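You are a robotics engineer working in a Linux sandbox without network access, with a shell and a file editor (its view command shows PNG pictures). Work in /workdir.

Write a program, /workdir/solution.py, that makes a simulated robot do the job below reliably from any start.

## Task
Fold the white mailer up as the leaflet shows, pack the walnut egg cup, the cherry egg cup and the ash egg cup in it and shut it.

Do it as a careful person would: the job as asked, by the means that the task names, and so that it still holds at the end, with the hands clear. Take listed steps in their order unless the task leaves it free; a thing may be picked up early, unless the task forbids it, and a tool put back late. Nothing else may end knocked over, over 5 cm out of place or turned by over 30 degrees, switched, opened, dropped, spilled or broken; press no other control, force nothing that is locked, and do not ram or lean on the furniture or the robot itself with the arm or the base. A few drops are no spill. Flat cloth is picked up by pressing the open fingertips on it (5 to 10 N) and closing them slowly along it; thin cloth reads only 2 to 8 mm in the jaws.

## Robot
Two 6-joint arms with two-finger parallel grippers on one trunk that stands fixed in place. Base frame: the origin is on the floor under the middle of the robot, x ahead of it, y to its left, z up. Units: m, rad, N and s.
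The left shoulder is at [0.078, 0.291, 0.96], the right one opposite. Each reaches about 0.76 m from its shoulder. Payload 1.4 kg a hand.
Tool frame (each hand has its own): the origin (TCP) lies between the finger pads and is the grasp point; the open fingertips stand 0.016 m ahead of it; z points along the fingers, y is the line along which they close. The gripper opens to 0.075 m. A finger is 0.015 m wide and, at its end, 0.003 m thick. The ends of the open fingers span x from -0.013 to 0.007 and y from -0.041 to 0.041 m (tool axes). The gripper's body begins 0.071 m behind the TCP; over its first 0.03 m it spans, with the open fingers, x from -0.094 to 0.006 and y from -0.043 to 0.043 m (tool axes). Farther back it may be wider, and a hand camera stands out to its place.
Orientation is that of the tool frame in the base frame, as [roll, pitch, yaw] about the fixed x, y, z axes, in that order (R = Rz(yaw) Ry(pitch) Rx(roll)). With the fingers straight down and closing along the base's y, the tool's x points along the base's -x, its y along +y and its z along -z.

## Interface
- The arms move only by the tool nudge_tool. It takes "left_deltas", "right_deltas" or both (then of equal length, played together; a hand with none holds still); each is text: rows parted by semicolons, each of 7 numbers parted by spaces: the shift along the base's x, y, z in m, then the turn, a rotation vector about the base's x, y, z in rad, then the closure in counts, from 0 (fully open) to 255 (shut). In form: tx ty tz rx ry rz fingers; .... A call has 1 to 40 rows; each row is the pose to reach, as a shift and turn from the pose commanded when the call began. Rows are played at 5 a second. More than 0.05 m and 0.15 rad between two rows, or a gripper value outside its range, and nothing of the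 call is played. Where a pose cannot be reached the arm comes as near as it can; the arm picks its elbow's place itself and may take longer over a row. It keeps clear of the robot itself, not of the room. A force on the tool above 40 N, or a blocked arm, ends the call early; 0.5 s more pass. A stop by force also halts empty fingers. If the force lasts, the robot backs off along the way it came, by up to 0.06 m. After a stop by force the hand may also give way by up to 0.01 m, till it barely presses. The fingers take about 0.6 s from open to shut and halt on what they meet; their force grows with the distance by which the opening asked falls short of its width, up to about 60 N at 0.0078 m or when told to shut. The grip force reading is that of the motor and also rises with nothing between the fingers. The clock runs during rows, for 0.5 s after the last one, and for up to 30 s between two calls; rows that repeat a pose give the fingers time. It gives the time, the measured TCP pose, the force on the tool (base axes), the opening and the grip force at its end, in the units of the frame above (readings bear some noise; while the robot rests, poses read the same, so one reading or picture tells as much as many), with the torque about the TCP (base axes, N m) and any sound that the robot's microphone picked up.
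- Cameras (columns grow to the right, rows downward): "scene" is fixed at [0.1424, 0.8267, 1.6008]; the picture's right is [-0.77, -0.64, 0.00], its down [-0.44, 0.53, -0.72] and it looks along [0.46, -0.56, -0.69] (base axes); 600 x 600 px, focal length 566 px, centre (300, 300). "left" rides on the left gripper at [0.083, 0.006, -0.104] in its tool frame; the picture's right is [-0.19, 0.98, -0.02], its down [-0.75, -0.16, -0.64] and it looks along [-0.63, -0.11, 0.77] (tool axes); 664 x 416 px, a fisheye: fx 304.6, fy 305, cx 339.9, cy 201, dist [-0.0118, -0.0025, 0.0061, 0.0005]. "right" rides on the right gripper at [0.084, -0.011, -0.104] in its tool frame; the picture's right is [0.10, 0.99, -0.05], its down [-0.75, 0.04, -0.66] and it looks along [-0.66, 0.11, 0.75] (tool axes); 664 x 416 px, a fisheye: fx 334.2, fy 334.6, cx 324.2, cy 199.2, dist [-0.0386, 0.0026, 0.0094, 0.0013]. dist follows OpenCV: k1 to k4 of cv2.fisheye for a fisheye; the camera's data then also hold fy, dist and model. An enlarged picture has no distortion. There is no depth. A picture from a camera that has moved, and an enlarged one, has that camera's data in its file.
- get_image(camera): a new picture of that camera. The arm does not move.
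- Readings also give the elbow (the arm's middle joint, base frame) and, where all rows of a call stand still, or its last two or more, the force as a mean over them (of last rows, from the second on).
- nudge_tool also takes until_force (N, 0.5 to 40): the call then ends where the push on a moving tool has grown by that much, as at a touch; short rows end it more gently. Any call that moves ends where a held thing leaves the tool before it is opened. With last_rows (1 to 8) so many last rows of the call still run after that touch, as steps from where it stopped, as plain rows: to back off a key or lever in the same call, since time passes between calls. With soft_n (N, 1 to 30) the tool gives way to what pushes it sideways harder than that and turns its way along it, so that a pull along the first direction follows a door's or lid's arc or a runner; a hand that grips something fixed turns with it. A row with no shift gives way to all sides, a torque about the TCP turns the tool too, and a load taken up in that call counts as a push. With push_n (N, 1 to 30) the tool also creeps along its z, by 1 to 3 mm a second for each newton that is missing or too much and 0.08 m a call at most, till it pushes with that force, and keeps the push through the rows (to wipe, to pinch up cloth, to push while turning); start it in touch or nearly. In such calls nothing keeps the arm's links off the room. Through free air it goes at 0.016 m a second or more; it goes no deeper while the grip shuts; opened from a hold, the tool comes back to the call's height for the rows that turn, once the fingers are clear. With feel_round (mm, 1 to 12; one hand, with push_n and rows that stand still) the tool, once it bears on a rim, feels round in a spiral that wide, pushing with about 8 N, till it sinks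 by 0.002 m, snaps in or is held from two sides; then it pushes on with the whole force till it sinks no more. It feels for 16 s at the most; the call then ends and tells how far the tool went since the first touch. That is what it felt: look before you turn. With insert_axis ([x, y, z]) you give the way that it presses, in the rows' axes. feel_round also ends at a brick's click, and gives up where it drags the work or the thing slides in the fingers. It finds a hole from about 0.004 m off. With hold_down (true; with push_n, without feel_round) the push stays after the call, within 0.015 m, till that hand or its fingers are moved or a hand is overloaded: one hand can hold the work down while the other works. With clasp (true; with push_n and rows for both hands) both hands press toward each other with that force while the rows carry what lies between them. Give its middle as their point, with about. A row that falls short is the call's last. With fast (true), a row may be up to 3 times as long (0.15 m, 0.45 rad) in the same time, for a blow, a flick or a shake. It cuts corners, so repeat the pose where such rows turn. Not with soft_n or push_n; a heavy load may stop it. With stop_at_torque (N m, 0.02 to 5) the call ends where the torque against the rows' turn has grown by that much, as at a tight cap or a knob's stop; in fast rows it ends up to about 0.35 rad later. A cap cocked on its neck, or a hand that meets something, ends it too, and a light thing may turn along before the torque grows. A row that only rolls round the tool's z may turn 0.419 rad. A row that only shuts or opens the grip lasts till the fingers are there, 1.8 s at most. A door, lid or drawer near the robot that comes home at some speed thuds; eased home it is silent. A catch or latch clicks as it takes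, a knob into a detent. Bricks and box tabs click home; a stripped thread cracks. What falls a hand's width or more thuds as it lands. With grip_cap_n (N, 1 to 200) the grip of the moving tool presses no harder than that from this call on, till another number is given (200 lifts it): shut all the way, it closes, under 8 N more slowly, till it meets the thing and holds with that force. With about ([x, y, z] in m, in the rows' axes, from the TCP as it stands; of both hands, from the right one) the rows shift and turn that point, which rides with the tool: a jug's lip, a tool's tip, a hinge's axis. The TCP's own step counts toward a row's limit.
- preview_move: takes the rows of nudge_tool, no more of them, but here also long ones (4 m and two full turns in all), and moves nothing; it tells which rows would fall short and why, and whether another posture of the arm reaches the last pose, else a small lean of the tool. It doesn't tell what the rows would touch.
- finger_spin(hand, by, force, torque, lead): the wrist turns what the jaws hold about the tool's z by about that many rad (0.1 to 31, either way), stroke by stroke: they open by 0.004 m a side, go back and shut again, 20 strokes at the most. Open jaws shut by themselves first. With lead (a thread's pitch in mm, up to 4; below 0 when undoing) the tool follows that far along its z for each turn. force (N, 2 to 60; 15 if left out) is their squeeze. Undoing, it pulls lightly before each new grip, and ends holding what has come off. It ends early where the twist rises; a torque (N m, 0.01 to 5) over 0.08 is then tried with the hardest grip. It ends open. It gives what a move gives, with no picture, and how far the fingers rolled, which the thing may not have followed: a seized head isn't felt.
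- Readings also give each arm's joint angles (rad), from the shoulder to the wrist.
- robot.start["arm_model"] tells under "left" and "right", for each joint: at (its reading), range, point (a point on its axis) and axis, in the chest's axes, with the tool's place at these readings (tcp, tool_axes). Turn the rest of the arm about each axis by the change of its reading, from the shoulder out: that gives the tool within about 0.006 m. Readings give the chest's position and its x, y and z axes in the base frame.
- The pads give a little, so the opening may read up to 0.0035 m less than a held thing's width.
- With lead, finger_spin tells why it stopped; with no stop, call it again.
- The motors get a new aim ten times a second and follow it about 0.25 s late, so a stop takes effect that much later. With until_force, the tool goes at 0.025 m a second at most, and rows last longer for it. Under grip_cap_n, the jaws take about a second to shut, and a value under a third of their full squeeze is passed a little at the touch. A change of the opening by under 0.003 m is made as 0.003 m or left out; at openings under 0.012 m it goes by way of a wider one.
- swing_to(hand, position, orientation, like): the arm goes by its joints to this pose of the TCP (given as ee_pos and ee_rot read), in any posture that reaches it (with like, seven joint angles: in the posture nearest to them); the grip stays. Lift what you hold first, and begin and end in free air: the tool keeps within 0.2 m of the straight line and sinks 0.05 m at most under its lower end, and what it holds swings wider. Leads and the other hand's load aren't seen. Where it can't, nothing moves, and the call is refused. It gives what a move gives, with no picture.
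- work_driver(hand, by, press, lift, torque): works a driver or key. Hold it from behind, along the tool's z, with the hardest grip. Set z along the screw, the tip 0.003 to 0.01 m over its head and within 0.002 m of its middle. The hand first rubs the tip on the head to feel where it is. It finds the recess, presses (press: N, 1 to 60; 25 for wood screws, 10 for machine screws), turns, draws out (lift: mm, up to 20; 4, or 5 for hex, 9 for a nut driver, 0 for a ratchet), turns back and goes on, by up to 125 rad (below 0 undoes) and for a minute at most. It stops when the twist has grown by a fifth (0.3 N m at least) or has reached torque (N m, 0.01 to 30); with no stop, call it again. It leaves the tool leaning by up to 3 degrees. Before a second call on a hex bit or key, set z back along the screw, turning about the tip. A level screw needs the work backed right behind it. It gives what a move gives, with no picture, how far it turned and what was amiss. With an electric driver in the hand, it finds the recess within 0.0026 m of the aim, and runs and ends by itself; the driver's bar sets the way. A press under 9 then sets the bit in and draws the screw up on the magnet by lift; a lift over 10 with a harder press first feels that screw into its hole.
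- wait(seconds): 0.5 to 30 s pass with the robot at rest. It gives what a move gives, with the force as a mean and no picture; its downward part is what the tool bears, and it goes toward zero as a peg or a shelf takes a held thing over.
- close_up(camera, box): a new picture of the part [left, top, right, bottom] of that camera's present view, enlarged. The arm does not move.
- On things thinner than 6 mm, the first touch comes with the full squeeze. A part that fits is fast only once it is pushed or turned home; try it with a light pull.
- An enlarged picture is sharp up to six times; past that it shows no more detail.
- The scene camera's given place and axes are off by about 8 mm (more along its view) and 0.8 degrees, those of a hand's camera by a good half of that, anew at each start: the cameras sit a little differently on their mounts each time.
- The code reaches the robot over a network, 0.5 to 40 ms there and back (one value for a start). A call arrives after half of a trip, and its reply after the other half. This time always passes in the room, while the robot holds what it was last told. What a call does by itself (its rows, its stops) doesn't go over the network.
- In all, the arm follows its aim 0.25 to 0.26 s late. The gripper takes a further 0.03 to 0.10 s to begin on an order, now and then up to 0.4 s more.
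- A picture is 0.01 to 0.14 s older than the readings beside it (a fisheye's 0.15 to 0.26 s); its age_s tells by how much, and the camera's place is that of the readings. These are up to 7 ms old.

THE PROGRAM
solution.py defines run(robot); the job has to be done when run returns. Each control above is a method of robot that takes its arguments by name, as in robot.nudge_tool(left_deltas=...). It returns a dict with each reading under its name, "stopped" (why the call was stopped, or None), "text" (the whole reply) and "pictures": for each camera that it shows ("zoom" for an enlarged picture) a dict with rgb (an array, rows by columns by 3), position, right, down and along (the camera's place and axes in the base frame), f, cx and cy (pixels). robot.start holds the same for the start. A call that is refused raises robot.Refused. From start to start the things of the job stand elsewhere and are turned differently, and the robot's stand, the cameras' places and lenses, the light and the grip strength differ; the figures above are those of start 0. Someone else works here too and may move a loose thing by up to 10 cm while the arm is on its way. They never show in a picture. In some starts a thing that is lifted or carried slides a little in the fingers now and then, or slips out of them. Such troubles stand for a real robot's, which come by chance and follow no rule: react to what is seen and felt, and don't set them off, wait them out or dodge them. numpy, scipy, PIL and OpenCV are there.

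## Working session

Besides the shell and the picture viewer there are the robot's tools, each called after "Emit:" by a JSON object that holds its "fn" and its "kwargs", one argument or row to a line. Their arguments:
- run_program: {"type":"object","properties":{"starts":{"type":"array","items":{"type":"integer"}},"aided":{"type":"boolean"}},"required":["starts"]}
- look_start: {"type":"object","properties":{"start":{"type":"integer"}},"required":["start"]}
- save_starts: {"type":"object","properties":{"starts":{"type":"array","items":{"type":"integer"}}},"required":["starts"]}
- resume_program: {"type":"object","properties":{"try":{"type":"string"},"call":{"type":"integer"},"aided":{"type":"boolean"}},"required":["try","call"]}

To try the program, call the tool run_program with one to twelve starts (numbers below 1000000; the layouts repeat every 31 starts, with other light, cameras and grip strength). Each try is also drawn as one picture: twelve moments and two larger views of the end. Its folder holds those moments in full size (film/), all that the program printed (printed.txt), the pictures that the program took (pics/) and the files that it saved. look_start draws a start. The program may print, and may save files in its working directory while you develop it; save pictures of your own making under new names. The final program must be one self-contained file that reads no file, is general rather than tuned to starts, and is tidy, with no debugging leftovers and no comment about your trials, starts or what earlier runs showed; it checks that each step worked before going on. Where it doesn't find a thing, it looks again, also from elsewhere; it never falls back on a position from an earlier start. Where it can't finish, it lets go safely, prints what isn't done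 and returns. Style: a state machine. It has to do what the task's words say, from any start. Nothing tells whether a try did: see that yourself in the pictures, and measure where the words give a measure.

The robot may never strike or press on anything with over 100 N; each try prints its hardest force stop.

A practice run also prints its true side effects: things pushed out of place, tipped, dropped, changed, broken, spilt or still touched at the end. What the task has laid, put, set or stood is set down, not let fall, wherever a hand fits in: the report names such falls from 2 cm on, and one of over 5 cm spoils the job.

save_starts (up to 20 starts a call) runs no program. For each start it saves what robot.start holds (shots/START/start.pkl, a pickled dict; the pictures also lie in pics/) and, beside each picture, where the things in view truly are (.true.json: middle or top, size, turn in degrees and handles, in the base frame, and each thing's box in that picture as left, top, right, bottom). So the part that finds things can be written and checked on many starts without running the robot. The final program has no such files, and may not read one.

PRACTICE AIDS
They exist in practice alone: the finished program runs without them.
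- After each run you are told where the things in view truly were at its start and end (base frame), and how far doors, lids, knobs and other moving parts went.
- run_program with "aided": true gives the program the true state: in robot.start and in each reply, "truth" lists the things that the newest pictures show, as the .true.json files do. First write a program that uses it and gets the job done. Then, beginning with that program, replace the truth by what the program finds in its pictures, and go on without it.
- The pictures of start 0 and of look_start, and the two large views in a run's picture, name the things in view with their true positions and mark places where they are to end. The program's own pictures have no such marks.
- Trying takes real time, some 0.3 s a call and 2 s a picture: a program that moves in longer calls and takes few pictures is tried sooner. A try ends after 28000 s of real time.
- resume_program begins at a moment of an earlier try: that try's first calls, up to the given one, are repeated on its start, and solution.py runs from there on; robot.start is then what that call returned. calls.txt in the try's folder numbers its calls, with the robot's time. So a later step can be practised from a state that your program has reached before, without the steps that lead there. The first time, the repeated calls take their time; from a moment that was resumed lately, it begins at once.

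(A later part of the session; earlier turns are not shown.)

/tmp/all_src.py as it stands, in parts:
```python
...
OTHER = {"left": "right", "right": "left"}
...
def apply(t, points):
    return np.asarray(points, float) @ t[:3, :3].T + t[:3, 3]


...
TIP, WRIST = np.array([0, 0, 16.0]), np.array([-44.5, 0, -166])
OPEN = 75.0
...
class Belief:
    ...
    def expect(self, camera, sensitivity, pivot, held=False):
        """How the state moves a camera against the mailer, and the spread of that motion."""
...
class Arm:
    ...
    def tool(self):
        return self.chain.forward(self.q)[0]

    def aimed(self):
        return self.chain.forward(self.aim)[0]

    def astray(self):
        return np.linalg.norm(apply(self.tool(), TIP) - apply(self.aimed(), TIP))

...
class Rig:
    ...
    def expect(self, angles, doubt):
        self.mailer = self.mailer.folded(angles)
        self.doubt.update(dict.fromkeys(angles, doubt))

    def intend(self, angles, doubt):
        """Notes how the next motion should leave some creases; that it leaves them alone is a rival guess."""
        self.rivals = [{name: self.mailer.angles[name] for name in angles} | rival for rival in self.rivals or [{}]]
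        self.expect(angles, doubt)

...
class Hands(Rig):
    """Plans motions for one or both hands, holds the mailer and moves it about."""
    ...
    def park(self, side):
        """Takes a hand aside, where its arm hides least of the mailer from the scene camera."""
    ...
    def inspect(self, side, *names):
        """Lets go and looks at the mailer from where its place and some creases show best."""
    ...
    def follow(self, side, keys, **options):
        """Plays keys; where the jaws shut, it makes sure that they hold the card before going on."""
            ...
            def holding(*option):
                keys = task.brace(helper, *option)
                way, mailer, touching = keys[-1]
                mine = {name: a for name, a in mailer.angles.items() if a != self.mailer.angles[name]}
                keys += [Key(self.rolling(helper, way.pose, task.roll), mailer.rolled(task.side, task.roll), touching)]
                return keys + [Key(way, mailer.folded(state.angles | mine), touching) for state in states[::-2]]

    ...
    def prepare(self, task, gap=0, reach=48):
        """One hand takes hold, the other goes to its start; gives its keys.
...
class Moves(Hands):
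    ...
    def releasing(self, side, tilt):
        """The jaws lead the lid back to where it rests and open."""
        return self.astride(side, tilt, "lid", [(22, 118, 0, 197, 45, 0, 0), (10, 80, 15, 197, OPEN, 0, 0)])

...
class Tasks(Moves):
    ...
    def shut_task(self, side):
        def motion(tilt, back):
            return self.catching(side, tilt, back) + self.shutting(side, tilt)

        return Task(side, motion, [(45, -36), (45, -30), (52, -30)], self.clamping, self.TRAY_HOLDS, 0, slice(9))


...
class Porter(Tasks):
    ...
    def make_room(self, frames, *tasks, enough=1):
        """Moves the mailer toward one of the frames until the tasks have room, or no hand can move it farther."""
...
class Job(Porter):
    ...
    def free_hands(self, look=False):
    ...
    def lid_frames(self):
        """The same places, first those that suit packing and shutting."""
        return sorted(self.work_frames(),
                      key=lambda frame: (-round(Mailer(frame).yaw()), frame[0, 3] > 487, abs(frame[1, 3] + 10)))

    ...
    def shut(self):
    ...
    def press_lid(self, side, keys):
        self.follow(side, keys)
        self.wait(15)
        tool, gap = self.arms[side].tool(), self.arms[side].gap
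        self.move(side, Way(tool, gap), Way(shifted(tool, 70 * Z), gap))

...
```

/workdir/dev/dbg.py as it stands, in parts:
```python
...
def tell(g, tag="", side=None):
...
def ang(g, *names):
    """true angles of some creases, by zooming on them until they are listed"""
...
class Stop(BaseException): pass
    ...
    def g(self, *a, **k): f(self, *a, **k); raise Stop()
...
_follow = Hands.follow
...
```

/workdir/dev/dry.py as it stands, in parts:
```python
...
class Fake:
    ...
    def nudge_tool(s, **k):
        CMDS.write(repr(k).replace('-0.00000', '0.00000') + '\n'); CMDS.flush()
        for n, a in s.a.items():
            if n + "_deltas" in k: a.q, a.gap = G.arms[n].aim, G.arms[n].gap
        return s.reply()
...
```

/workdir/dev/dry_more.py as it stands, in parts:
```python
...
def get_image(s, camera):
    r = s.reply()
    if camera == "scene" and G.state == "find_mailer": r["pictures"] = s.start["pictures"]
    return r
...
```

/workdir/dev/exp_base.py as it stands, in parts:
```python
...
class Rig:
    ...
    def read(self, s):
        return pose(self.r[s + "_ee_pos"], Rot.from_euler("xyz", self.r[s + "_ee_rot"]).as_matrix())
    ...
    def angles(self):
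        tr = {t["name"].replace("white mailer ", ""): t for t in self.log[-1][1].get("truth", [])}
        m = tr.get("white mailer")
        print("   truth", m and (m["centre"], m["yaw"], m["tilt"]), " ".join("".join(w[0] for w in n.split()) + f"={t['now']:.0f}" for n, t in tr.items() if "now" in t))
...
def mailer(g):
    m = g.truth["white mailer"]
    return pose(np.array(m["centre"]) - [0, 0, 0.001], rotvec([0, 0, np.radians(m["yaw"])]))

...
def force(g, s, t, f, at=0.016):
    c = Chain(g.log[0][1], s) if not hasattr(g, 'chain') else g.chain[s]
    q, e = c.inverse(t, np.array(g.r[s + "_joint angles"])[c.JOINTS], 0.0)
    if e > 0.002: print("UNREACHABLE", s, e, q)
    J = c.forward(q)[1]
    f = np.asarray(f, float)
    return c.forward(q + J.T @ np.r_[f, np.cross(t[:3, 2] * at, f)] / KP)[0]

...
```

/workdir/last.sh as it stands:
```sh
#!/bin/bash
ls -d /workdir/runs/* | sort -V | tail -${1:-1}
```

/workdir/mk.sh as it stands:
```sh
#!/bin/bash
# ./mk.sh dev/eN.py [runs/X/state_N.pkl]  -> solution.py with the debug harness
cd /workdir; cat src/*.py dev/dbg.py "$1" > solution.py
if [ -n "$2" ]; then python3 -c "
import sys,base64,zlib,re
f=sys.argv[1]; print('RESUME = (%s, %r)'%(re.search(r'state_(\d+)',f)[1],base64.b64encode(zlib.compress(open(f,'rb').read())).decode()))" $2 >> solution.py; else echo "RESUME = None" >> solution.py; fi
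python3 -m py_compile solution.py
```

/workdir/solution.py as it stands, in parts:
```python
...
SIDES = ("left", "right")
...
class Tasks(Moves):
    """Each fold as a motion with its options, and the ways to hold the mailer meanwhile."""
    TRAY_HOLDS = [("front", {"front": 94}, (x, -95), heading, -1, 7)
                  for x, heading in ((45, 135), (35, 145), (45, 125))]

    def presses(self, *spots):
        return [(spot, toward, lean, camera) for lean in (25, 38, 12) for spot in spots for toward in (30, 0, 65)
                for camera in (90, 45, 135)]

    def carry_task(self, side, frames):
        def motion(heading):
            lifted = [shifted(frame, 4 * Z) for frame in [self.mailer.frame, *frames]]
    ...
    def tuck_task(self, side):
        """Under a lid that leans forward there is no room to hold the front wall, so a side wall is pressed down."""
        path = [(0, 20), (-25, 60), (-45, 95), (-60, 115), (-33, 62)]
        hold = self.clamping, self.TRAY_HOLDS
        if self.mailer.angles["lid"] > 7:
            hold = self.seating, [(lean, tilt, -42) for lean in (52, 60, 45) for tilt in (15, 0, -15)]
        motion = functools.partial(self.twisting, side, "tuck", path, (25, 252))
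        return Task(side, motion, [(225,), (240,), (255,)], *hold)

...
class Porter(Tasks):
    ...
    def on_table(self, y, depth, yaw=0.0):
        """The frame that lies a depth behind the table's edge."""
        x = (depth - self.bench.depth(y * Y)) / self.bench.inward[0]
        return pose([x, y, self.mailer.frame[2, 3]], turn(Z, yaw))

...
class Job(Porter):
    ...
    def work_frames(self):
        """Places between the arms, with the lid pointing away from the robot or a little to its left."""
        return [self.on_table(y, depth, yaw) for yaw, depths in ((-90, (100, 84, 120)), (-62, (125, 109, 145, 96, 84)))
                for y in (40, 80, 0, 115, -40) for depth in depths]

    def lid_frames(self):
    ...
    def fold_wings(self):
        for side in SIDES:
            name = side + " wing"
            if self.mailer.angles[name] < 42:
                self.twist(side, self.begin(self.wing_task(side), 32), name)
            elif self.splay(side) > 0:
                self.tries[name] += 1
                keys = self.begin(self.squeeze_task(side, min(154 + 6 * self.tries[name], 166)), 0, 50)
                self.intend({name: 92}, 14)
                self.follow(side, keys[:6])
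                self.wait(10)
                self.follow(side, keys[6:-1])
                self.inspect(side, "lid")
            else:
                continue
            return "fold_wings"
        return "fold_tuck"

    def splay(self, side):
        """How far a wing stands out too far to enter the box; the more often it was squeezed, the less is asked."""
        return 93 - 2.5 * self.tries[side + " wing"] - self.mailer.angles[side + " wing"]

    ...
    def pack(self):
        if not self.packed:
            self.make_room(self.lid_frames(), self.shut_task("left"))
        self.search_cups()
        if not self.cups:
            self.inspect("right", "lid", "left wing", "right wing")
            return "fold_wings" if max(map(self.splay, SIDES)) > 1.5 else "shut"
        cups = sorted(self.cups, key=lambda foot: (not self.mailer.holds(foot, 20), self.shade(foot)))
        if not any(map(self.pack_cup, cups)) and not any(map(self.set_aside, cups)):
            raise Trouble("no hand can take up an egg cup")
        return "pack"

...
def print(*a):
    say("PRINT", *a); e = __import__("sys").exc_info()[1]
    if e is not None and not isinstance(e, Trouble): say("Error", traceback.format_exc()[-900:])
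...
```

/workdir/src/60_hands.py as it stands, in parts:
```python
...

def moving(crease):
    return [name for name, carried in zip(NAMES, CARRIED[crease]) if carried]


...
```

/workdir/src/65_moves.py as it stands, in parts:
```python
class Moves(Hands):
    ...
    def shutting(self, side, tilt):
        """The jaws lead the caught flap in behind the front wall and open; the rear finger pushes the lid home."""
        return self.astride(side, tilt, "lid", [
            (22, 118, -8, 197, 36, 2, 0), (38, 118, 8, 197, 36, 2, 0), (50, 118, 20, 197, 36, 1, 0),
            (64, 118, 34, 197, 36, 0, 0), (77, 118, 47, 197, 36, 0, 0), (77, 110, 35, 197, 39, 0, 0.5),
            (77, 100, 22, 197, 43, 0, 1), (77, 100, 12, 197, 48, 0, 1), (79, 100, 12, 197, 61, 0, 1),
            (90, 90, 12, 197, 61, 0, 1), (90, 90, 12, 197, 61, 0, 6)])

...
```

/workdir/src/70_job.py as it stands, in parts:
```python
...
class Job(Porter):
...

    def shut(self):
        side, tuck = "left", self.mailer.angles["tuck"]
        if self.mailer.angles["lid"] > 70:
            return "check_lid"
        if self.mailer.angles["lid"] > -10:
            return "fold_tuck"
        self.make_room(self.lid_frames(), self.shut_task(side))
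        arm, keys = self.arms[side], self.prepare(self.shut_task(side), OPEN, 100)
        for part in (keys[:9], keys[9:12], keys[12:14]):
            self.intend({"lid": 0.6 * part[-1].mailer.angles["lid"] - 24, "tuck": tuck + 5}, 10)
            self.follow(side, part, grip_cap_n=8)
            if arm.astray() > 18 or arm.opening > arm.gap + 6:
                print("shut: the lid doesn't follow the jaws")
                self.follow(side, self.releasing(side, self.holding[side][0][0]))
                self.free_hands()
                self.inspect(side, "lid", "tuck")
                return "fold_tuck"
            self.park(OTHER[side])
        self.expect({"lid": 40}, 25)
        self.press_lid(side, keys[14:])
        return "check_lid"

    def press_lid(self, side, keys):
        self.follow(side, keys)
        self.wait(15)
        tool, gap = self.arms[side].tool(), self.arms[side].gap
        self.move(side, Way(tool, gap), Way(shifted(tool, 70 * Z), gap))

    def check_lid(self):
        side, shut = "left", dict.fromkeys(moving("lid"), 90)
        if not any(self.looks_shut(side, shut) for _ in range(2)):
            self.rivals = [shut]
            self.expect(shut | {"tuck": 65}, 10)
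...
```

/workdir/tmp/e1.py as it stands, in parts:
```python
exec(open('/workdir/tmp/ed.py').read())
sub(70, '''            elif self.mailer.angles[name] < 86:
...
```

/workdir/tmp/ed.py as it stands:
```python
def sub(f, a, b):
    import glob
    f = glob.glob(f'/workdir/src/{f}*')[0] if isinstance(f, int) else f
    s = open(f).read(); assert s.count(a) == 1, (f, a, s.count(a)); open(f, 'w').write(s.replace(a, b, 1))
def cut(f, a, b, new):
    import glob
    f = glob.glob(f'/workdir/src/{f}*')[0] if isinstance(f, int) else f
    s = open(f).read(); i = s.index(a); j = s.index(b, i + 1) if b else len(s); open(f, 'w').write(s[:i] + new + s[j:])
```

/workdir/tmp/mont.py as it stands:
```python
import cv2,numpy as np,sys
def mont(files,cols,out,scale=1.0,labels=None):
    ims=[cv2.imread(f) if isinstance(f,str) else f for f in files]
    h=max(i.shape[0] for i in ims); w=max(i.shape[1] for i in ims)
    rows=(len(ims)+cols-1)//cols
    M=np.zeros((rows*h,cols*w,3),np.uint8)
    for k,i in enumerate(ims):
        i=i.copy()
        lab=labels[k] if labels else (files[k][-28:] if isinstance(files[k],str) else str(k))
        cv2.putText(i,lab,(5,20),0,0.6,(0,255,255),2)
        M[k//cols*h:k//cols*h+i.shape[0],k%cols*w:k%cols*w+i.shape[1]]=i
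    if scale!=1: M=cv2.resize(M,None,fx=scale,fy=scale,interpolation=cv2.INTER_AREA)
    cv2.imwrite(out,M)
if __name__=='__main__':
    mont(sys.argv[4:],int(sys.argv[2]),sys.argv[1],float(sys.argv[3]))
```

```bash
cd /workdir && cat > tmp/e2.py <<'EOF'
exec(open('/workdir/tmp/ed.py').read())
sub(68, "for x, heading in ((45, 135), (35, 145), (45, 125))]", "for x, heading in ((45, 135), (35, 145), (45, 125), (45, 115), (45, 105))]")
sub(68, "[(lean, tilt, -42) for lean in (52, 60, 45) for tilt in (15, 0, -15)]", "[(lean, tilt, -42) for lean in (52, 60, 45) for tilt in (15, 30, 0, 42, -15)]")
sub(70, "return 93 - 2.5 * self.tries", "return 95 - 2 * self.tries")
sub(70, "max(map(self.splay, SIDES)) > 1.5", "max(map(self.splay, SIDES)) > 3")
sub(70, "min(154 + 6 * self.tries[name], 166)", "min(157 + 3 * self.tries[name], 166)")
sub(70, """        return [self.on_table(y, depth, yaw) for yaw, depths in ((-90, (100, 84, 120)), (-62, (125, 109, 145, 96, 84)))
                for y in (40, 80, 0, 115, -40) for depth in depths]
""", """        depths = {-90: (100, 84, 120), -62: (125, 109, 145, 96, 84, 72)}
        return [self.on_table(y, depth, yaw) for yaw in depths for y in (40, 80, 0, 115, -40) for depth in depths[yaw]]
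""")
EOF
python3 tmp/e2.py; cp dev/peek.py solution.py
```

```text
(no output)
```

Emit:
{"fn": "resume_program", "kwargs": {
  "try": "103_start61",
  "call": 450,
  "aided": true
}}

```text
start 61: the program ran to its end; ended at 1375 s after 4 calls; force stops 0; side effects: order box lid is still touched; order box flap is still touched; picture: runs/105_start61/film.png
truly, at the start (base frame, m): white mailer middle [0.494, 0.162, 0.733], turned -90.0 degrees; walnut egg cup middle [0.405, -0.05, 0.752], turned -109.0 degrees; white mailer inside top [0.498, 0.162, 0.734], turned -90.0 degrees; cherry egg cup middle [0.425, -0.129, 0.752], turned 101.0 degrees; ash egg cup middle [0.486, -0.198, 0.752], turned 54.0 degrees; white mailer front wall middle [0.409, 0.162, 0.733], turned to 0.0 degrees (shut 90.0, open 0.0); white mailer right front ear middle [0.409, 0.048, 0.733], turned to -0.0 degrees (shut 90.0, open 0.0); white mailer left front ear middle [0.411, 0.276, 0.733], turned to -0.0 degrees (shut 90.0, open 0.0); white mailer right outer wall middle [0.493, 0.044, 0.733], turned to 0.0 degrees (shut 90.0, open 0.0); white mailer right wall top middle [0.493, 0.014, 0.733], turned to 0.0 degrees (shut 90.0, open 0.0); white mailer right inner wall middle [0.493, -0.014, 0.733], turned to 0.0 degrees (shut 90.0, open 0.0); white mailer left outer wall middle [0.495, 0.28, 0.733], turned to 0.0 degrees (shut 90.0, open 0.0); white mailer left wall top middle [0.495, 0.309, 0.733], turned to 0.0 degrees (shut 90.0, open 0.0); white mailer back wall middle [0.579, 0.161, 0.733], turned to -0.0 degrees (shut 90.0, open 0.0); white mailer right back ear middle [0.577, 0.047, 0.733], turned to 0.0 degrees (shut 90.0, open 0.0); white mailer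 left inner wall middle [0.495, 0.338, 0.733], turned to 0.0 degrees (shut 90.0, open 0.0)
truly, at the end (base frame, m): white mailer middle [0.481, -0.014, 0.733], turned -60.0 degrees; white mailer tuck flap middle [0.452, -0.031, 0.825], turned to 136.4 degrees (shut 90.0, open 0.0); white mailer lid middle [0.488, -0.01, 0.818], turned to 56.2 degrees (shut 90.0, open 0.0); white mailer front wall middle [0.431, -0.044, 0.76], turned to 90.6 degrees (shut 90.0, open 0.0); white mailer left lid wing middle [0.436, 0.053, 0.802], turned to 95.0 degrees (shut 90.0, open 0.0); white mailer left wall top middle [0.436, 0.062, 0.787], turned to 87.0 degrees (shut 90.0, open 0.0); white mailer right lid wing middle [0.519, -0.087, 0.802], turned to 89.8 degrees (shut 90.0, open 0.0); white mailer left inner wall middle [0.437, 0.06, 0.761], turned to 92.2 degrees (shut 90.0, open 0.0); white mailer back wall middle [0.531, 0.015, 0.76], turned to 91.4 degrees (shut 90.0, open 0.0); white mailer right wall top middle [0.526, -0.091, 0.787], turned to 88.9 degrees (shut 90.0, open 0.0); white mailer left outer wall middle [0.435, 0.064, 0.76], turned to 89.5 degrees (shut 90.0, open 0.0); white mailer right front ear middle [0.498, -0.107, 0.758], turned to 89.5 degrees (shut 90.0, open 0.0); white mailer right outer wall middle [0.527, -0.093, 0.76], turned to 89.5 degrees (shut 90.0, open 0.0); sander leaflet middle [0.771, -0.239, 0.865], turned 85.0 degrees
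truly, parts that move: white mailer front wall turns from 90 (shut) to 0 (open) degrees: 0 at the start, 0 to 91.4 on the way, 90.6 at the end; white mailer right front ear turns from 90 (shut) to 0 (open) degrees: -0 at the start, -0 to 89.5 on the way, 89.5 at the end; white mailer left front ear turns from 90 (shut) to 0 (open) degrees: -0 at the start, -0 to -0 on the way, -0 at the end; white mailer right outer wall turns from 90 (shut) to 0 (open) degrees: 0 at the start, 0 to 89.5 on the way, 89.5 at the end; white mailer right wall top turns from 90 (shut) to 0 (open) degrees: 0 at the start, 0 to 88.9 on the way, 88.9 at the end; white mailer right inner wall turns from 90 (shut) to 0 (open) degrees: 0 at the start, 0 to 90.4 on the way, 90.4 at the end; white mailer left outer wall turns from 90 (shut) to 0 (open) degrees: 0 at the start, 0 to 89.5 on the way, 89.5 at the end; white mailer left wall top turns from 90 (shut) to 0 (open) degrees: 0 at the start, 0 to 87 on the way, 87 at the end
box [0.481, -0.014, 0.733] -60.0 0 wal [-45.  -3.  21.] [0.038, 0.036, 0.039] che [-0. 28. 21.] [0.038, 0.036, 0.039] ash [41. -1. 21.] [0.038, 0.036, 0.039]
{'tuck flap': 136.4, 'lid': 56.2, 'left lid wing': 95.0, 'right lid wing': 89.8} [('left', 0.0358, [-1.6, 0.8, 3.1]), ('right', 0.0358, [-0.3, -1.0, 0.0])]
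```

```bash
cd /workdir && cp tmp/final_v1.py solution.py; d=$(./last.sh); cat $d/printed.txt; ls $d/pics | tail; python3 tmp/mont.py tmp/m.png 2 1 $(ls $d/pics/*zoom*.png | tail -1) $(ls $d/pics/*left*.png | tail -1)
```

```text
box [0.481, -0.014, 0.733] -60.0 0 wal [-45.  -3.  21.] [0.038, 0.036, 0.039] che [-0. 28. 21.] [0.038, 0.036, 0.039] ash [41. -1. 21.] [0.038, 0.036, 0.039]
{'tuck flap': 136.4, 'lid': 56.2, 'left lid wing': 95.0, 'right lid wing': 89.8} [('left', 0.0358, [-1.6, 0.8, 3.1]), ('right', 0.0358, [-0.3, -1.0, 0.0])]
508_left.json
508_left.png
509_right.json
509_right.png
510_scene.json
510_scene.png
511_zoom.json
511_zoom.png
```

View /workdir/tmp/m.png

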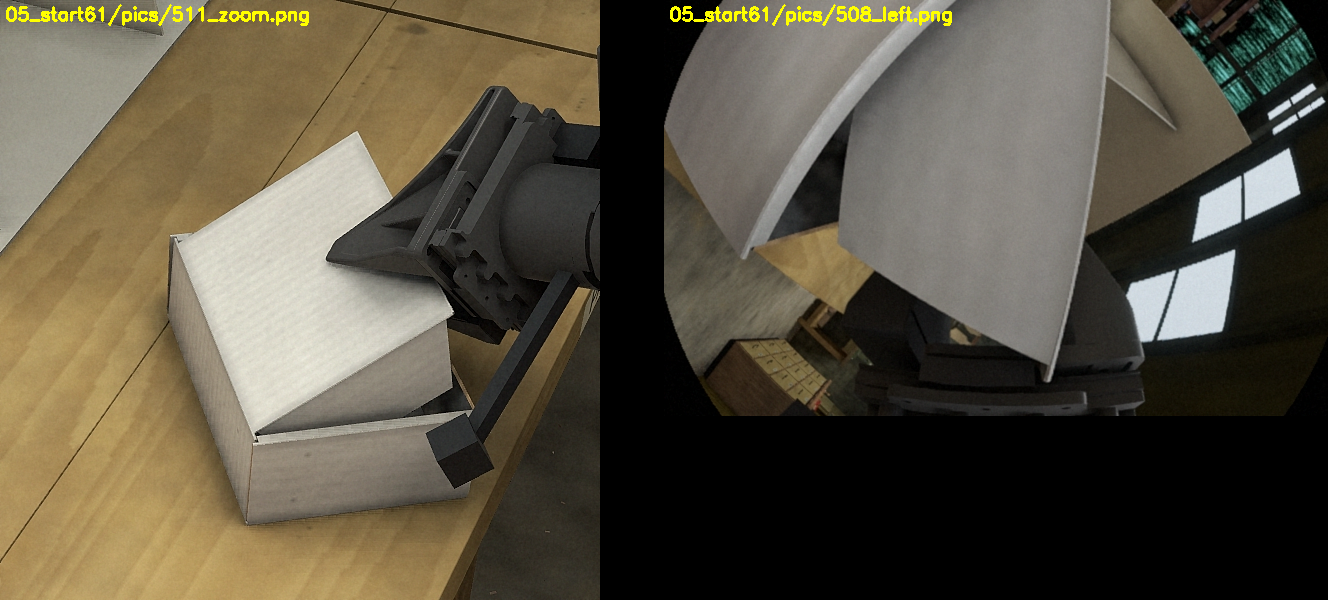

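```bash
cd /workdir && ls -d runs/101* runs/102*; head -3 runs/102*/calls.txt; tail -3 runs/102*/calls.txt; cat runs/101*/printed.txt runs/102*/printed.txt; cat > dev/push.py <<'EOF'
import numpy as np, cv2
def run(robot):
    def show(tag, r):
        T = {}
        p = robot.start["pictures"]["scene"] if "scene" in robot.start.get("pictures", {}) else robot.get_image(camera="scene")["pictures"]["scene"]
        d = np.array([.485, 0, .78]) - p["position"]; u, v = (300 + p["f"] * d @ p[k] / (d @ p["along"]) for k in ("right", "down"))
        for x in (robot.get_image(camera="left"), robot.close_up(camera="scene", box=[int(u - 70), int(v - 70), int(u + 70), int(v + 70)])):
            for t in x.get("truth") or []: T[t["name"].replace("white mailer ", "")] = t
        m = T.get("white mailer", {})
        print(tag, m.get("centre"), m.get("yaw"), m.get("tilt"), {n[:7]: t["now"] for n, t in T.items() if "now" in t and ("lid" in n or "tuck" in n)}, r["left_ee_pos"], r["left_contact_force"])
    show(0, robot.start)
    for k in range(1, 7):
        show(k, robot.nudge_tool(left_deltas="0 0 -0.004 0 0 0 133;0 0 -0.008 0 0 0 133"))
EOF
cp dev/push.py solution.py
```

```text
runs/101_start31415
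runs/102_start31415
1 0.1 s get_image
2 10.8 s nudge_tool
3 14.3 s nudge_tool
490 1394.3 s get_image
491 1394.4 s get_image
492 1394.4 s close_up
box [0.481, -0.004, 0.731] -58.0 0 wal [-43. -13.  21.] [0.039, 0.037, 0.04] che [ 3. 27. 21.] [0.039, 0.037, 0.04] ash [ 54. -15.  21.] [0.039, 0.037, 0.04]
{'right lid wing': 85.5, 'tuck flap': 59.7, 'lid': -28.1, 'left lid wing': 94.3} [('left', 0.0357, [-0.7, 0.5, -0.5]), ('right', 0.0747, [1.6, -0.4, -0.2])]
box [0.476, -0.016, 0.731] -58.0 0 wal [-44.  -8.  21.] [0.039, 0.037, 0.04] che [ 1. 31. 21.] [0.039, 0.037, 0.04] ash [54. -9. 21.] [0.039, 0.037, 0.04]
{'tuck flap': 138.7, 'lid': 56.5, 'left lid wing': 94.2, 'right lid wing': 87.9} [('left', 0.036, [-1.9, 0.0, 1.9]), ('right', 0.0363, [-0.2, 0.5, -0.3])]
```

Emit:
{"fn": "resume_program", "kwargs": {
  "try": "103_start61",
  "call": 450,
  "aided": true
}}

```text
start 61: the program ran to its end; ended at 1381 s after 27 calls; force stops 0; side effects: order box flap is still touched; order box front is still touched; order box lid is still touched; picture: runs/106_start61/film.png
truly, at the start (base frame, m): white mailer middle [0.494, 0.162, 0.733], turned -90.0 degrees; walnut egg cup middle [0.405, -0.05, 0.752], turned -109.0 degrees; white mailer inside top [0.498, 0.162, 0.734], turned -90.0 degrees; cherry egg cup middle [0.425, -0.129, 0.752], turned 101.0 degrees; ash egg cup middle [0.486, -0.198, 0.752], turned 54.0 degrees; white mailer front wall middle [0.409, 0.162, 0.733], turned to 0.0 degrees (shut 90.0, open 0.0); white mailer right front ear middle [0.409, 0.048, 0.733], turned to -0.0 degrees (shut 90.0, open 0.0); white mailer left front ear middle [0.411, 0.276, 0.733], turned to -0.0 degrees (shut 90.0, open 0.0); white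 mailer right outer wall middle [0.493, 0.044, 0.733], turned to 0.0 degrees (shut 90.0, open 0.0); white mailer right wall top middle [0.493, 0.014, 0.733], turned to 0.0 degrees (shut 90.0, open 0.0); white mailer right inner wall middle [0.493, -0.014, 0.733], turned to 0.0 degrees (shut 90.0, open 0.0); white mailer left outer wall middle [0.495, 0.28, 0.733], turned to 0.0 degrees (shut 90.0, open 0.0); white mailer left wall top middle [0.495, 0.309, 0.733], turned to 0.0 degrees (shut 90.0, open 0.0); white mailer back wall middle [0.579, 0.161, 0.733], turned to -0.0 degrees (shut 90.0, open 0.0); white mailer right back ear middle [0.577, 0.047, 0.733], turned to 0.0 degrees (shut 90.0, open 0.0); white mailer left inner wall middle [0.495, 0.338, 0.733], turned to 0.0 degrees (shut 90.0, open 0.0)
truly, at the end (base frame, m): white mailer middle [0.496, -0.023, 0.733], turned -59.0 degrees; white mailer tuck flap middle [0.464, -0.042, 0.806], turned to 137.3 degrees (shut 90.0, open 0.0); white mailer lid middle [0.5, -0.02, 0.807], turned to 69.0 degrees (shut 90.0, open 0.0); white mailer front wall middle [0.446, -0.053, 0.76], turned to 89.5 degrees (shut 90.0, open 0.0); white mailer left lid wing middle [0.45, 0.044, 0.789], turned to 95.0 degrees (shut 90.0, open 0.0); white mailer left wall top middle [0.45, 0.053, 0.787], turned to 87.0 degrees (shut 90.0, open 0.0); white mailer right lid wing middle [0.535, -0.096, 0.789], turned to 89.7 degrees (shut 90.0, open 0.0); white mailer left outer wall middle [0.449, 0.055, 0.76], turned to 89.5 degrees (shut 90.0, open 0.0); white mailer back wall middle [0.546, 0.008, 0.76], turned to 90.2 degrees (shut 90.0, open 0.0); white mailer right wall top middle [0.542, -0.099, 0.787], turned to 88.9 degrees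 (shut 90.0, open 0.0); white mailer right front ear middle [0.514, -0.115, 0.759], turned to 89.5 degrees (shut 90.0, open 0.0); white mailer right outer wall middle [0.543, -0.1, 0.76], turned to 89.5 degrees (shut 90.0, open 0.0); sander leaflet middle [0.771, -0.239, 0.865], turned 85.0 degrees
truly, parts that move: white mailer front wall turns from 90 (shut) to 0 (open) degrees: 0 at the start, 0 to 90.8 on the way, 89.5 at the end; white mailer right front ear turns from 90 (shut) to 0 (open) degrees: -0 at the start, -0 to 89.5 on the way, 89.5 at the end; white mailer left front ear turns from 90 (shut) to 0 (open) degrees: -0 at the start, -0 to -0 on the way, -0 at the end; white mailer right outer wall turns from 90 (shut) to 0 (open) degrees: 0 at the start, 0 to 89.5 on the way, 89.5 at the end; white mailer right wall top turns from 90 (shut) to 0 (open) degrees: 0 at the start, 0 to 88.9 on the way, 88.9 at the end; white mailer right inner wall turns from 90 (shut) to 0 (open) degrees: 0 at the start, 0 to 0 on the way, 0 at the end; white mailer left outer wall turns from 90 (shut) to 0 (open) degrees: 0 at the start, 0 to 89.5 on the way, 89.5 at the end; white mailer left wall top turns from 90 (shut) to 0 (open) degrees: 0 at the start, 0 to 87 on the way, 87 at the end
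0 [0.481, -0.014, 0.733] -60.0 0 {'tuck fl': 136.4, 'lid': 56.2, 'left li': 95.0, 'right l': 89.8} [0.4509, -0.026, 0.8302] [-1.6, 0.8, 3.1]
1 [0.481, -0.014, 0.733] -60.0 0 {'tuck fl': 137.3, 'lid': 60.2, 'left li': 95.0, 'right l': 89.7} [0.4496, -0.0277, 0.8246] [-0.9, 0.3, 2.8]
2 [0.483, -0.014, 0.733] -60.0 0 {'tuck fl': 138.7, 'lid': 67.9, 'left li': 95.0, 'right l': 89.7} [0.4495, -0.0285, 0.8159] [-1.6, 2.1, 3.8]
3 None None None {'lid': 69.3, 'left li': 95.0, 'right l': 89.7} [0.4508, -0.029, 0.8143] [-2.6, 1.9, 5.9]
4 [0.488, -0.018, 0.733] -60.0 0 {'lid': 69.2, 'left li': 95.0, 'right l': 89.7} [0.4542, -0.0319, 0.8145] [-2.4, 1.7, 8.0]
5 None None None {'tuck fl': 138.0, 'lid': 69.1, 'left li': 95.0, 'right l': 89.7} [0.457, -0.0347, 0.8153] [-2.7, 2.5, 9.9]
6 [0.496, -0.023, 0.733] -59.0 0 {'tuck fl': 137.3, 'lid': 69.0, 'left li': 95.0, 'right l': 89.7} [0.4604, -0.037, 0.8159] [-3.7, 2.3, 10.8]
```

```bash
cd /workdir && cat $(./last.sh)/printed.txt
```

```text
0 [0.481, -0.014, 0.733] -60.0 0 {'tuck fl': 136.4, 'lid': 56.2, 'left li': 95.0, 'right l': 89.8} [0.4509, -0.026, 0.8302] [-1.6, 0.8, 3.1]
1 [0.481, -0.014, 0.733] -60.0 0 {'tuck fl': 137.3, 'lid': 60.2, 'left li': 95.0, 'right l': 89.7} [0.4496, -0.0277, 0.8246] [-0.9, 0.3, 2.8]
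2 [0.483, -0.014, 0.733] -60.0 0 {'tuck fl': 138.7, 'lid': 67.9, 'left li': 95.0, 'right l': 89.7} [0.4495, -0.0285, 0.8159] [-1.6, 2.1, 3.8]
3 None None None {'lid': 69.3, 'left li': 95.0, 'right l': 89.7} [0.4508, -0.029, 0.8143] [-2.6, 1.9, 5.9]
4 [0.488, -0.018, 0.733] -60.0 0 {'lid': 69.2, 'left li': 95.0, 'right l': 89.7} [0.4542, -0.0319, 0.8145] [-2.4, 1.7, 8.0]
5 None None None {'tuck fl': 138.0, 'lid': 69.1, 'left li': 95.0, 'right l': 89.7} [0.457, -0.0347, 0.8153] [-2.7, 2.5, 9.9]
6 [0.496, -0.023, 0.733] -59.0 0 {'tuck fl': 137.3, 'lid': 69.0, 'left li': 95.0, 'right l': 89.7} [0.4604, -0.037, 0.8159] [-3.7, 2.3, 10.8]
```

```bash
cd /workdir && cat > tmp/e3.py <<'EOF'
exec(open('/workdir/tmp/ed.py').read())
sub(60, '''def moving(crease):
''', '''def weighted(key, down):
    return key._replace(way=key.way._replace(force=key.way.force - down * Z))


def moving(crease):
''')
cut(70, "    def shut(self):", "    def press_lid(", '''    def shut(self):
        side = "left"
        if self.mailer.angles["lid"] > 70:
            return "check_lid"
        if self.mailer.angles["lid"] > -10:
            return "fold_tuck"
        self.make_room(self.lid_frames(), self.shut_task(side))
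        keys = self.prepare(self.shut_task(side), OPEN, 100)
        down = self.lower_lid(side, keys[:14])
        if down is None:
            print("shut: the lid doesn't follow the jaws")
            self.follow(side, self.releasing(side, self.holding[side][0][0]))
            self.free_hands()
            self.inspect(side, "lid", "tuck")
            return "fold_tuck"
        self.expect({"lid": 40}, 25)
        self.press_lid(side, [weighted(key, down * max(0.75 - k / 4, 0)) for k, key in enumerate(keys[14:])])
        return "check_lid"

    def lower_lid(self, side, keys):
        """The hand bears down the more, the higher the lid holds it; gives that force, or None if the lid sticks."""
        arm, tuck, down = self.arms[side], self.mailer.angles["tuck"], 0.0
        for part in [keys[:9]] + [[key] for key in keys[9:] + keys[-1:]]:
            self.intend({"lid": 0.6 * part[-1].mailer.angles["lid"] - 24, "tuck": tuck + 5}, 10)
            self.follow(side, [weighted(key, down) for key in part], grip_cap_n=8)
            if arm.astray() > 20 or arm.opening > arm.gap + 6:
                return None
            self.park(OTHER[side])
            down = np.clip(down + 0.2 * ((apply(arm.tool(), TIP) - apply(arm.aimed(), TIP))[2] - 6), 0, 4)
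        return down

''')
EOF
python3 tmp/e3.py && cat > dev/t.py <<'EOF'
STOP = "leave"
def _f(g, side, keys, **o):
    if side == "left" and len(keys) == 6 and g.state == "shut":
        for k, key in enumerate(keys):
            _follow(g, side, [key], **o); tell(g, f"u{k} as={g.arms[side].astray():.0f} " + ang(g, "lid", "tuck"), side)
        return
    _follow(g, side, keys, **o)
    if o.get("grip_cap_n") == 8: tell(g, f"dn={-keys[-1].way.force[2]:.1f} as={g.arms[side].astray():.0f} " + ang(g, "lid", "tuck"), side)
Hands.follow = _f
EOF
./mk.sh dev/t.py runs/103_start61/state_432.pkl
```

```text
(no output)
```

Emit:
{"fn": "resume_program", "kwargs": {
  "try": "103_start61",
  "call": 432,
  "aided": true
}}

```text
start 61: the program ran to its end; ended at 1412 s after 31 calls; force stops 0; side effects: none; picture: runs/107_start61/film.png
truly, at the start (base frame, m): white mailer middle [0.494, 0.162, 0.733], turned -90.0 degrees; walnut egg cup middle [0.405, -0.05, 0.752], turned -109.0 degrees; white mailer inside top [0.498, 0.162, 0.734], turned -90.0 degrees; cherry egg cup middle [0.425, -0.129, 0.752], turned 101.0 degrees; ash egg cup middle [0.486, -0.198, 0.752], turned 54.0 degrees; white mailer front wall middle [0.409, 0.162, 0.733], turned to 0.0 degrees (shut 90.0, open 0.0); white mailer right front ear middle [0.409, 0.048, 0.733], turned to -0.0 degrees (shut 90.0, open 0.0); white mailer left front ear middle [0.411, 0.276, 0.733], turned to -0.0 degrees (shut 90.0, open 0.0); white mailer right outer wall middle [0.493, 0.044, 0.733], turned to 0.0 degrees (shut 90.0, open 0.0); white mailer right wall top middle [0.493, 0.014, 0.733], turned to 0.0 degrees (shut 90.0, open 0.0); white mailer right inner wall middle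 [0.493, -0.014, 0.733], turned to 0.0 degrees (shut 90.0, open 0.0); white mailer left outer wall middle [0.495, 0.28, 0.733], turned to 0.0 degrees (shut 90.0, open 0.0); white mailer left wall top middle [0.495, 0.309, 0.733], turned to 0.0 degrees (shut 90.0, open 0.0); white mailer back wall middle [0.579, 0.161, 0.733], turned to -0.0 degrees (shut 90.0, open 0.0); white mailer right back ear middle [0.577, 0.047, 0.733], turned to 0.0 degrees (shut 90.0, open 0.0); white mailer left inner wall middle [0.495, 0.338, 0.733], turned to 0.0 degrees (shut 90.0, open 0.0)
truly, at the end (base frame, m): white mailer left wall top middle [0.446, 0.076, 0.787], turned to 87.1 degrees (shut 90.0, open 0.0); white mailer lid middle [0.49, -0.002, 0.785], turned to 90.7 degrees (shut 90.0, open 0.0); white mailer left lid wing middle [0.448, 0.068, 0.765], turned to 95.0 degrees (shut 90.0, open 0.0); white mailer front wall middle [0.439, -0.031, 0.76], turned to 89.1 degrees (shut 90.0, open 0.0); white mailer tuck flap middle [0.44, -0.03, 0.759], turned to 88.9 degrees (shut 90.0, open 0.0); white mailer left outer wall middle [0.445, 0.078, 0.76], turned to 89.5 degrees (shut 90.0, open 0.0); white mailer right wall top middle [0.534, -0.079, 0.787], turned to 88.9 degrees (shut 90.0, open 0.0); white mailer back wall middle [0.54, 0.027, 0.76], turned to 91.4 degrees (shut 90.0, open 0.0); white mailer right front ear middle [0.505, -0.095, 0.759], turned to 89.5 degrees (shut 90.0, open 0.0); white mailer right inner wall middle [0.532, -0.076, 0.761], turned to 90.4 degrees (shut 90.0, open 0.0); white mailer right outer wall middle [0.535, -0.081, 0.76], turned to 89.5 degrees (shut 90.0, open 0.0)
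truly, parts that move: white mailer front wall turns from 90 (shut) to 0 (open) degrees: 0 at the start, 0 to 91.4 on the way, 89.1 at the end; white mailer right front ear turns from 90 (shut) to 0 (open) degrees: -0 at the start, -0 to 89.5 on the way, 89.5 at the end; white mailer left front ear turns from 90 (shut) to 0 (open) degrees: -0 at the start, -0 to 89.5 on the way, 89.5 at the end; white mailer right outer wall turns from 90 (shut) to 0 (open) degrees: 0 at the start, 0 to 89.5 on the way, 89.5 at the end; white mailer right wall top turns from 90 (shut) to 0 (open) degrees: 0 at the start, 0 to 88.9 on the way, 88.9 at the end; white mailer right inner wall turns from 90 (shut) to 0 (open) degrees: 0 at the start, 0 to 90.4 on the way, 90.4 at the end; white mailer left outer wall turns from 90 (shut) to 0 (open) degrees: 0 at the start, 0 to 89.5 on the way, 89.5 at the end; white mailer left wall top turns from 90 (shut) to 0 (open) degrees: 0 at the start, 0 to 87.1 on the way, 87.1 at the end
```

```bash
cd /workdir && d=$(./last.sh); cut -c1-170 $d/out.txt
```

```text
-- shut 432
[436] look r 0.71x455 1.4s box=[486  -3 733],-61,0 est=[481.4  -3.2 732.3],-61.1  rw=90/91
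[442] look l 0.91x279 0.1s box=[490  -2 733],-61,0 est=[484.   -3.1 732.5],-61.2  tuck=59/58
[444] dn=2.0 as=3 lid=4 tuck=121 l tip=[  1.7  37.5 149.1] aim=[ -0.   37.9 146.2] F=[1. 0. 2.] o=35 box=[490  -2 733],-61,0  back=91 lid=4 tuck=121
[447] dn=1.9 as=4 lid=18 tuck=125 l tip=[  0.8  15.8 138.4] aim=[ -0.   11.9 136.6] F=[1. 1. 0.] o=35 box=[490  -2 733],-61,0  lid=18 tuck=125
[448] dn=1.6 as=9 lid=31 tuck=127 l tip=[  0.7  -1.7 124.9] aim=[ -0.   -9.  120.6] F=[ 0. -0.  1.] o=35 box=[490  -2 733],-61,0  lid=31 tuck=127
[449] dn=0.6 as=12 lid=39 tuck=128 l tip=[  1.4 -13.8 114.2] aim=[ -0.  -21.4 105. ] F=[-0.  1.  2.] o=35 box=[490  -2 733],-61,0  lid=39
[450] dn=0.6 as=9 lid=56 tuck=126 l tip=[  2.9 -28.6  92.7] aim=[ -0.  -31.3  84.2] F=[-0. -1.  2.] o=35 box=[490  -2 733],-61,0  lid=56
[451] dn=1.1 as=6 lid=73 tuck=124 l tip=[  2.6 -36.6  68. ] aim=[ -0.  -35.7  63.2] F=[-0. -1.  2.] o=35 box=[491  -2 733],-61,0  lid=73 tuck=124
[452] dn=0.9 as=5 lid=73 tuck=124 l tip=[  2.4 -35.7  67.9] aim=[ -0.  -35.7  63.2] F=[-1.  1.  2.] o=35 box=[491  -2 733],-61,0 
[453] u0 as=6 lid=73 tuck=113 l tip=[  2.1 -37.6  71. ] aim=[ -0.  -39.2  66. ] F=[-0.  0.  1.] o=39 box=[490  -2 733],-60,0  front=89 tuck=113
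[454] u1 as=5 lid=74 tuck=101 l tip=[  2.  -41.2  73.5] aim=[ -0.  -43.   69.8] F=[-0.  1. -0.] o=43 box=[490  -2 733],-60,0  tuck=101
[455] u2 as=3 lid=75 tuck=100 l tip=[  0.5 -43.7  75. ] aim=[ -0.  -46.5  73.3] F=[1. 1. 1.] o=48 box=[490  -2 733],-60,0  lid=75
[456] u3 as=6 lid=75 tuck=100 l tip=[  1.4 -50.6  73.6] aim=[ -0.  -53.6  69.1] F=[0. 0. 1.] o=61 box=[490  -2 733],-60,0 
[457] u4 as=8 lid=85 tuck=95 l tip=[  3.4 -52.9  59.7] aim=[ -0.  -56.1  53.3] F=[1. 0. 2.] o=61 box=[490  -2 733],-60,0  lid=85 tuck=95
[458] u5 as=4 lid=91 tuck=89 l tip=[ -2.5 -55.8  50.3] aim=[ -0.  -56.1  53.3] F=[ 0. -1.  5.] o=61 box=[490  -2 733],-60,0  lid=91 tuck=89
=== MARK check_lid t=1402 real=124 call 460
[463] look l 0.91x427 0.1s box=[490  -2 733],-60,0 est=[483.4  -2.2 732.5],-60.5  lid=91/90 tuck=89/90 lw=95/90
=== MARK leave t=0 real=128 call 463
=== MARK end call 463
```

```bash
cd /workdir && python3 - <<'EOF'
exec(open('/workdir/tmp/ed.py').read())
sub(65, "(50, 118, 20, 197, 36, 1, 0),", "(50, 118, 20, 197, 36, 1, 0.5),")
sub(65, "(64, 118, 34, 197, 36, 0, 0), (77, 118, 47, 197, 36, 0, 0),", "(64, 118, 34, 197, 36, 0, 0.5), (77, 118, 47, 197, 36, 0, 0.5),")
EOF
./mk.sh dev/t.py runs/103_start61/state_458.pkl
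```

```text
(no output)
```

Emit:
{"fn": "resume_program", "kwargs": {
  "try": "103_start61",
  "call": 458,
  "aided": true
}}

```text
start 61: the program ran to its end; ended at 1705 s after 98 calls; force stops 0; side effects: none; picture: runs/108_start61/film.png
truly, at the start (base frame, m): white mailer middle [0.494, 0.162, 0.733], turned -90.0 degrees; walnut egg cup middle [0.405, -0.05, 0.752], turned -109.0 degrees; white mailer inside top [0.498, 0.162, 0.734], turned -90.0 degrees; cherry egg cup middle [0.425, -0.129, 0.752], turned 101.0 degrees; ash egg cup middle [0.486, -0.198, 0.752], turned 54.0 degrees; white mailer front wall middle [0.409, 0.162, 0.733], turned to 0.0 degrees (shut 90.0, open 0.0); white mailer right front ear middle [0.409, 0.048, 0.733], turned to -0.0 degrees (shut 90.0, open 0.0); white mailer left front ear middle [0.411, 0.276, 0.733], turned to -0.0 degrees (shut 90.0, open 0.0); white mailer right outer wall middle [0.493, 0.044, 0.733], turned to 0.0 degrees (shut 90.0, open 0.0); white mailer right wall top middle [0.493, 0.014, 0.733], turned to 0.0 degrees (shut 90.0, open 0.0); white mailer right inner wall middle [0.493, -0.014, 0.733], turned to 0.0 degrees (shut 90.0, open 0.0); white mailer left outer wall middle [0.495, 0.28, 0.733], turned to 0.0 degrees (shut 90.0, open 0.0); white mailer left wall top middle [0.495, 0.309, 0.733], turned to 0.0 degrees (shut 90.0, open 0.0); white mailer back wall middle [0.579, 0.161, 0.733], turned to -0.0 degrees (shut 90.0, open 0.0); white mailer right back ear middle [0.577, 0.047, 0.733], turned to 0.0 degrees (shut 90.0, open 0.0); white mailer left inner wall middle [0.495, 0.338, 0.733], turned to 0.0 degrees (shut 90.0, open 0.0)
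truly, at the end (base frame, m): white mailer left wall top middle [0.441, 0.078, 0.787], turned to 87.1 degrees (shut 90.0, open 0.0); white mailer left lid wing middle [0.444, 0.07, 0.765], turned to 94.9 degrees (shut 90.0, open 0.0); white mailer left outer wall middle [0.44, 0.08, 0.76], turned to 89.5 degrees (shut 90.0, open 0.0); white mailer lid middle [0.484, 0.0, 0.785], turned to 90.8 degrees (shut 90.0, open 0.0); white mailer front wall middle [0.432, -0.029, 0.76], turned to 89.1 degrees (shut 90.0, open 0.0); white mailer tuck flap middle [0.434, -0.028, 0.759], turned to 88.8 degrees (shut 90.0, open 0.0); white mailer back wall middle [0.535, 0.028, 0.76], turned to 91.3 degrees (shut 90.0, open 0.0); white mailer right wall top middle [0.527, -0.078, 0.787], turned to 89.1 degrees (shut 90.0, open 0.0); white mailer right front ear middle [0.498, -0.094, 0.759], turned to 89.5 degrees (shut 90.0, open 0.0); white mailer right inner wall middle [0.525, -0.075, 0.761], turned to 90.2 degrees (shut 90.0, open 0.0); white mailer right outer wall middle [0.528, -0.08, 0.76], turned to 89.5 degrees (shut 90.0, open 0.0)
truly, parts that move: white mailer front wall turns from 90 (shut) to 0 (open) degrees: 0 at the start, 0 to 91.4 on the way, 89.1 at the end; white mailer right front ear turns from 90 (shut) to 0 (open) degrees: -0 at the start, -0 to 90 on the way, 89.5 at the end; white mailer left front ear turns from 90 (shut) to 0 (open) degrees: -0 at the start, -0 to 89.5 on the way, 89.5 at the end; white mailer right outer wall turns from 90 (shut) to 0 (open) degrees: 0 at the start, 0 to 90.4 on the way, 89.5 at the end; white mailer right wall top turns from 90 (shut) to 0 (open) degrees: 0 at the start, 0 to 89.2 on the way, 89.1 at the end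; white mailer right inner wall turns from 90 (shut) to 0 (open) degrees: 0 at the start, 0 to 90.4 on the way, 90.2 at the end; white mailer left outer wall turns from 90 (shut) to 0 (open) degrees: 0 at the start, 0 to 89.5 on the way, 89.5 at the end; white mailer left wall top turns from 90 (shut) to 0 (open) degrees: 0 at the start, 0 to 87.1 on the way, 87.1 at the end
```

```bash
cd /workdir && d=$(./last.sh); sed 's/ l tip=.*box/ box/' $d/out.txt | cut -c1-140
```

```text
-- fold_tuck 458
[461] look r 0.77x485 0.9s box=[486   5 733],-54,0 est=[481.4   6.3 732.7],-53.3  rw=90/90
[467] look l 0.85x423 0.1s box=[486   5 733],-54,0 est=[480.2   6.9 732.8],-52.8 
[474] look l 0.77x584 1.7s box=[486   5 733],-54,0 est=[483.    6.2 732.8],-52.9  lid=?/-29 tuck=?/64
[476] look l 0.79x533 0.9s box=[486   5 733],-54,0 est=[481.9   4.4 732.8],-53.4  lid=-28/-29 lw=95/92
-- fold_tuck 476
=== MARK pack t=0 real=99 call 476
   cups 479 [0.77, 0.77, 0.3, 0.29]
   cups 481 [0.82, 0.38, 0.32, 0.31]
  search_cups [] true [457  38 754] [510  23 754] [513 -29 754] edge 369,-5.1 11s
[483] look r 0.82x635 0.2s box=[485   1 733],-54,0 est=[482.3   2.7 732.8],-53.4  tuck=64/61 lw=95/95
[485] look r 0.78x761 1.4s box=[485   1 733],-54,0 est=[482.4   2.7 732.9],-53.3  lw=95/97
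=== MARK fold_wings t=0 real=117 call 485
  best_place -3 None 0s
  best_place 15 (473,40,-90) 0s
[489] look r 0.75x449 1.1s box=[485   1 733],-54,0 est=[480.5   0.9 733.1],-53.7 
  carry right (473,40,-90) 19s
[494] look r 0.84x600 0.1s box=[475  40 733],-90,0 est=[470.8  39.2 732.9],-90.0  lid=-28/-27
[497] look l 0.75x498 1.0s box=[475  40 733],-90,0 est=[469.9  39.1 733. ],-89.3  lw=95/93
[502] look r 0.77x210 1.4s box=[479  39 733],-90,0 est=[473.3  39.2 733. ],-89.8  tuck=?/63
[509] look r 0.84x558 1.4s box=[479  39 733],-90,0 est=[475.   40.8 733. ],-90.1  lid=?/-29 lw=?/95 rw=95/95
-- fold_wings 509
=== MARK fold_tuck t=0 real=238 call 509
=== MARK pack t=0 real=238 call 509
  best_place -3 None 0s
  best_place 8 (478,0,-62) 0s
[514] look r 0.79x325 0.2s box=[487  39 733],-90,0 est=[480.7  39.6 732.8],-89.6  lid=-28/-27
  carry right (478,0,-62) 21s
[519] look r 0.82x764 0.3s box=[482   0 733],-62,0 est=[480.9   3.1 732.8],-61.1  tuck=64/61 rw=95/98
[521] look r 0.86x686 0.1s box=[482   0 733],-62,0 est=[477.7   2.4 732.9],-61.4  tuck=64/60 rw=95/99
   cups 523 [0.85, 0.8, 0.76, 0.36]
  search_cups [] true [457  40 754] [506  17 754] [504 -35 754] edge 369,-5.1 4s
[525] look r 0.81x553 0.2s box=[482   0 733],-62,0 est=[477.5   1.  732.8],-61.8  rw=95/97
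[527] look r 0.86x754 0.1s box=[482   0 733],-62,0 est=[478.8   0.9 732.7],-61.8  tuck=64/60
=== MARK shut t=0 real=276 call 527
[531] look r 0.75x446 1.2s box=[482   0 733],-62,0 est=[475.2   1.2 732.9],-62.0 
[535] look l 0.90x278 0.1s box=[484   1 733],-61,0 est=[478.7  -0.1 733.2],-61.8  tuck=64/63
[537] dn=2.0 as=6 lid=-2 tuck=128 box=[484   1 733],-61,0  back=91 lid=-2 tuck=128
[540] dn=1.9 as=5 lid=16 tuck=129 box=[484   1 733],-61,0  lid=16
[541] dn=1.6 as=7 lid=32 tuck=130 box=[484   1 733],-61,0  lid=32 tuck=130
[542] dn=1.1 as=9 lid=42 tuck=129 box=[484   1 733],-61,0  lid=42
[543] dn=0.5 as=6 lid=58 tuck=128 box=[485   0 733],-61,0  lid=58 tuck=128
[544] dn=0.5 as=5 lid=72 tuck=128 box=[485   0 733],-61,0  lid=72
[545] dn=0.5 as=5 lid=72 tuck=128 box=[485   0 733],-61,0 
[546] u0 as=4 lid=74 tuck=116 box=[484   0 733],-61,0  lid=74 tuck=116
[547] u1 as=4 lid=74 tuck=101 box=[484   0 733],-61,0  tuck=101
[548] u2 as=2 lid=76 tuck=100 box=[484   0 733],-61,0  lid=76
[549] u3 as=3 lid=76 tuck=100 box=[484   0 733],-61,0 
[550] u4 as=5 lid=86 tuck=93 box=[484   0 733],-61,0  front=89 lid=86 tuck=93
[551] u5 as=5 lid=91 tuck=89 box=[484   0 733],-61,0  lid=91 tuck=89
=== MARK check_lid t=1696 real=407 call 553
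[556] look l 0.82x597 0.6s box=[484   0 733],-61,0 est=[479.3  -0.4 733.1],-61.3  lid=91/90 tuck=89/90 lw=95/90 rw=95/90
=== MARK leave t=0 real=413 call 556
=== MARK end call 556
```

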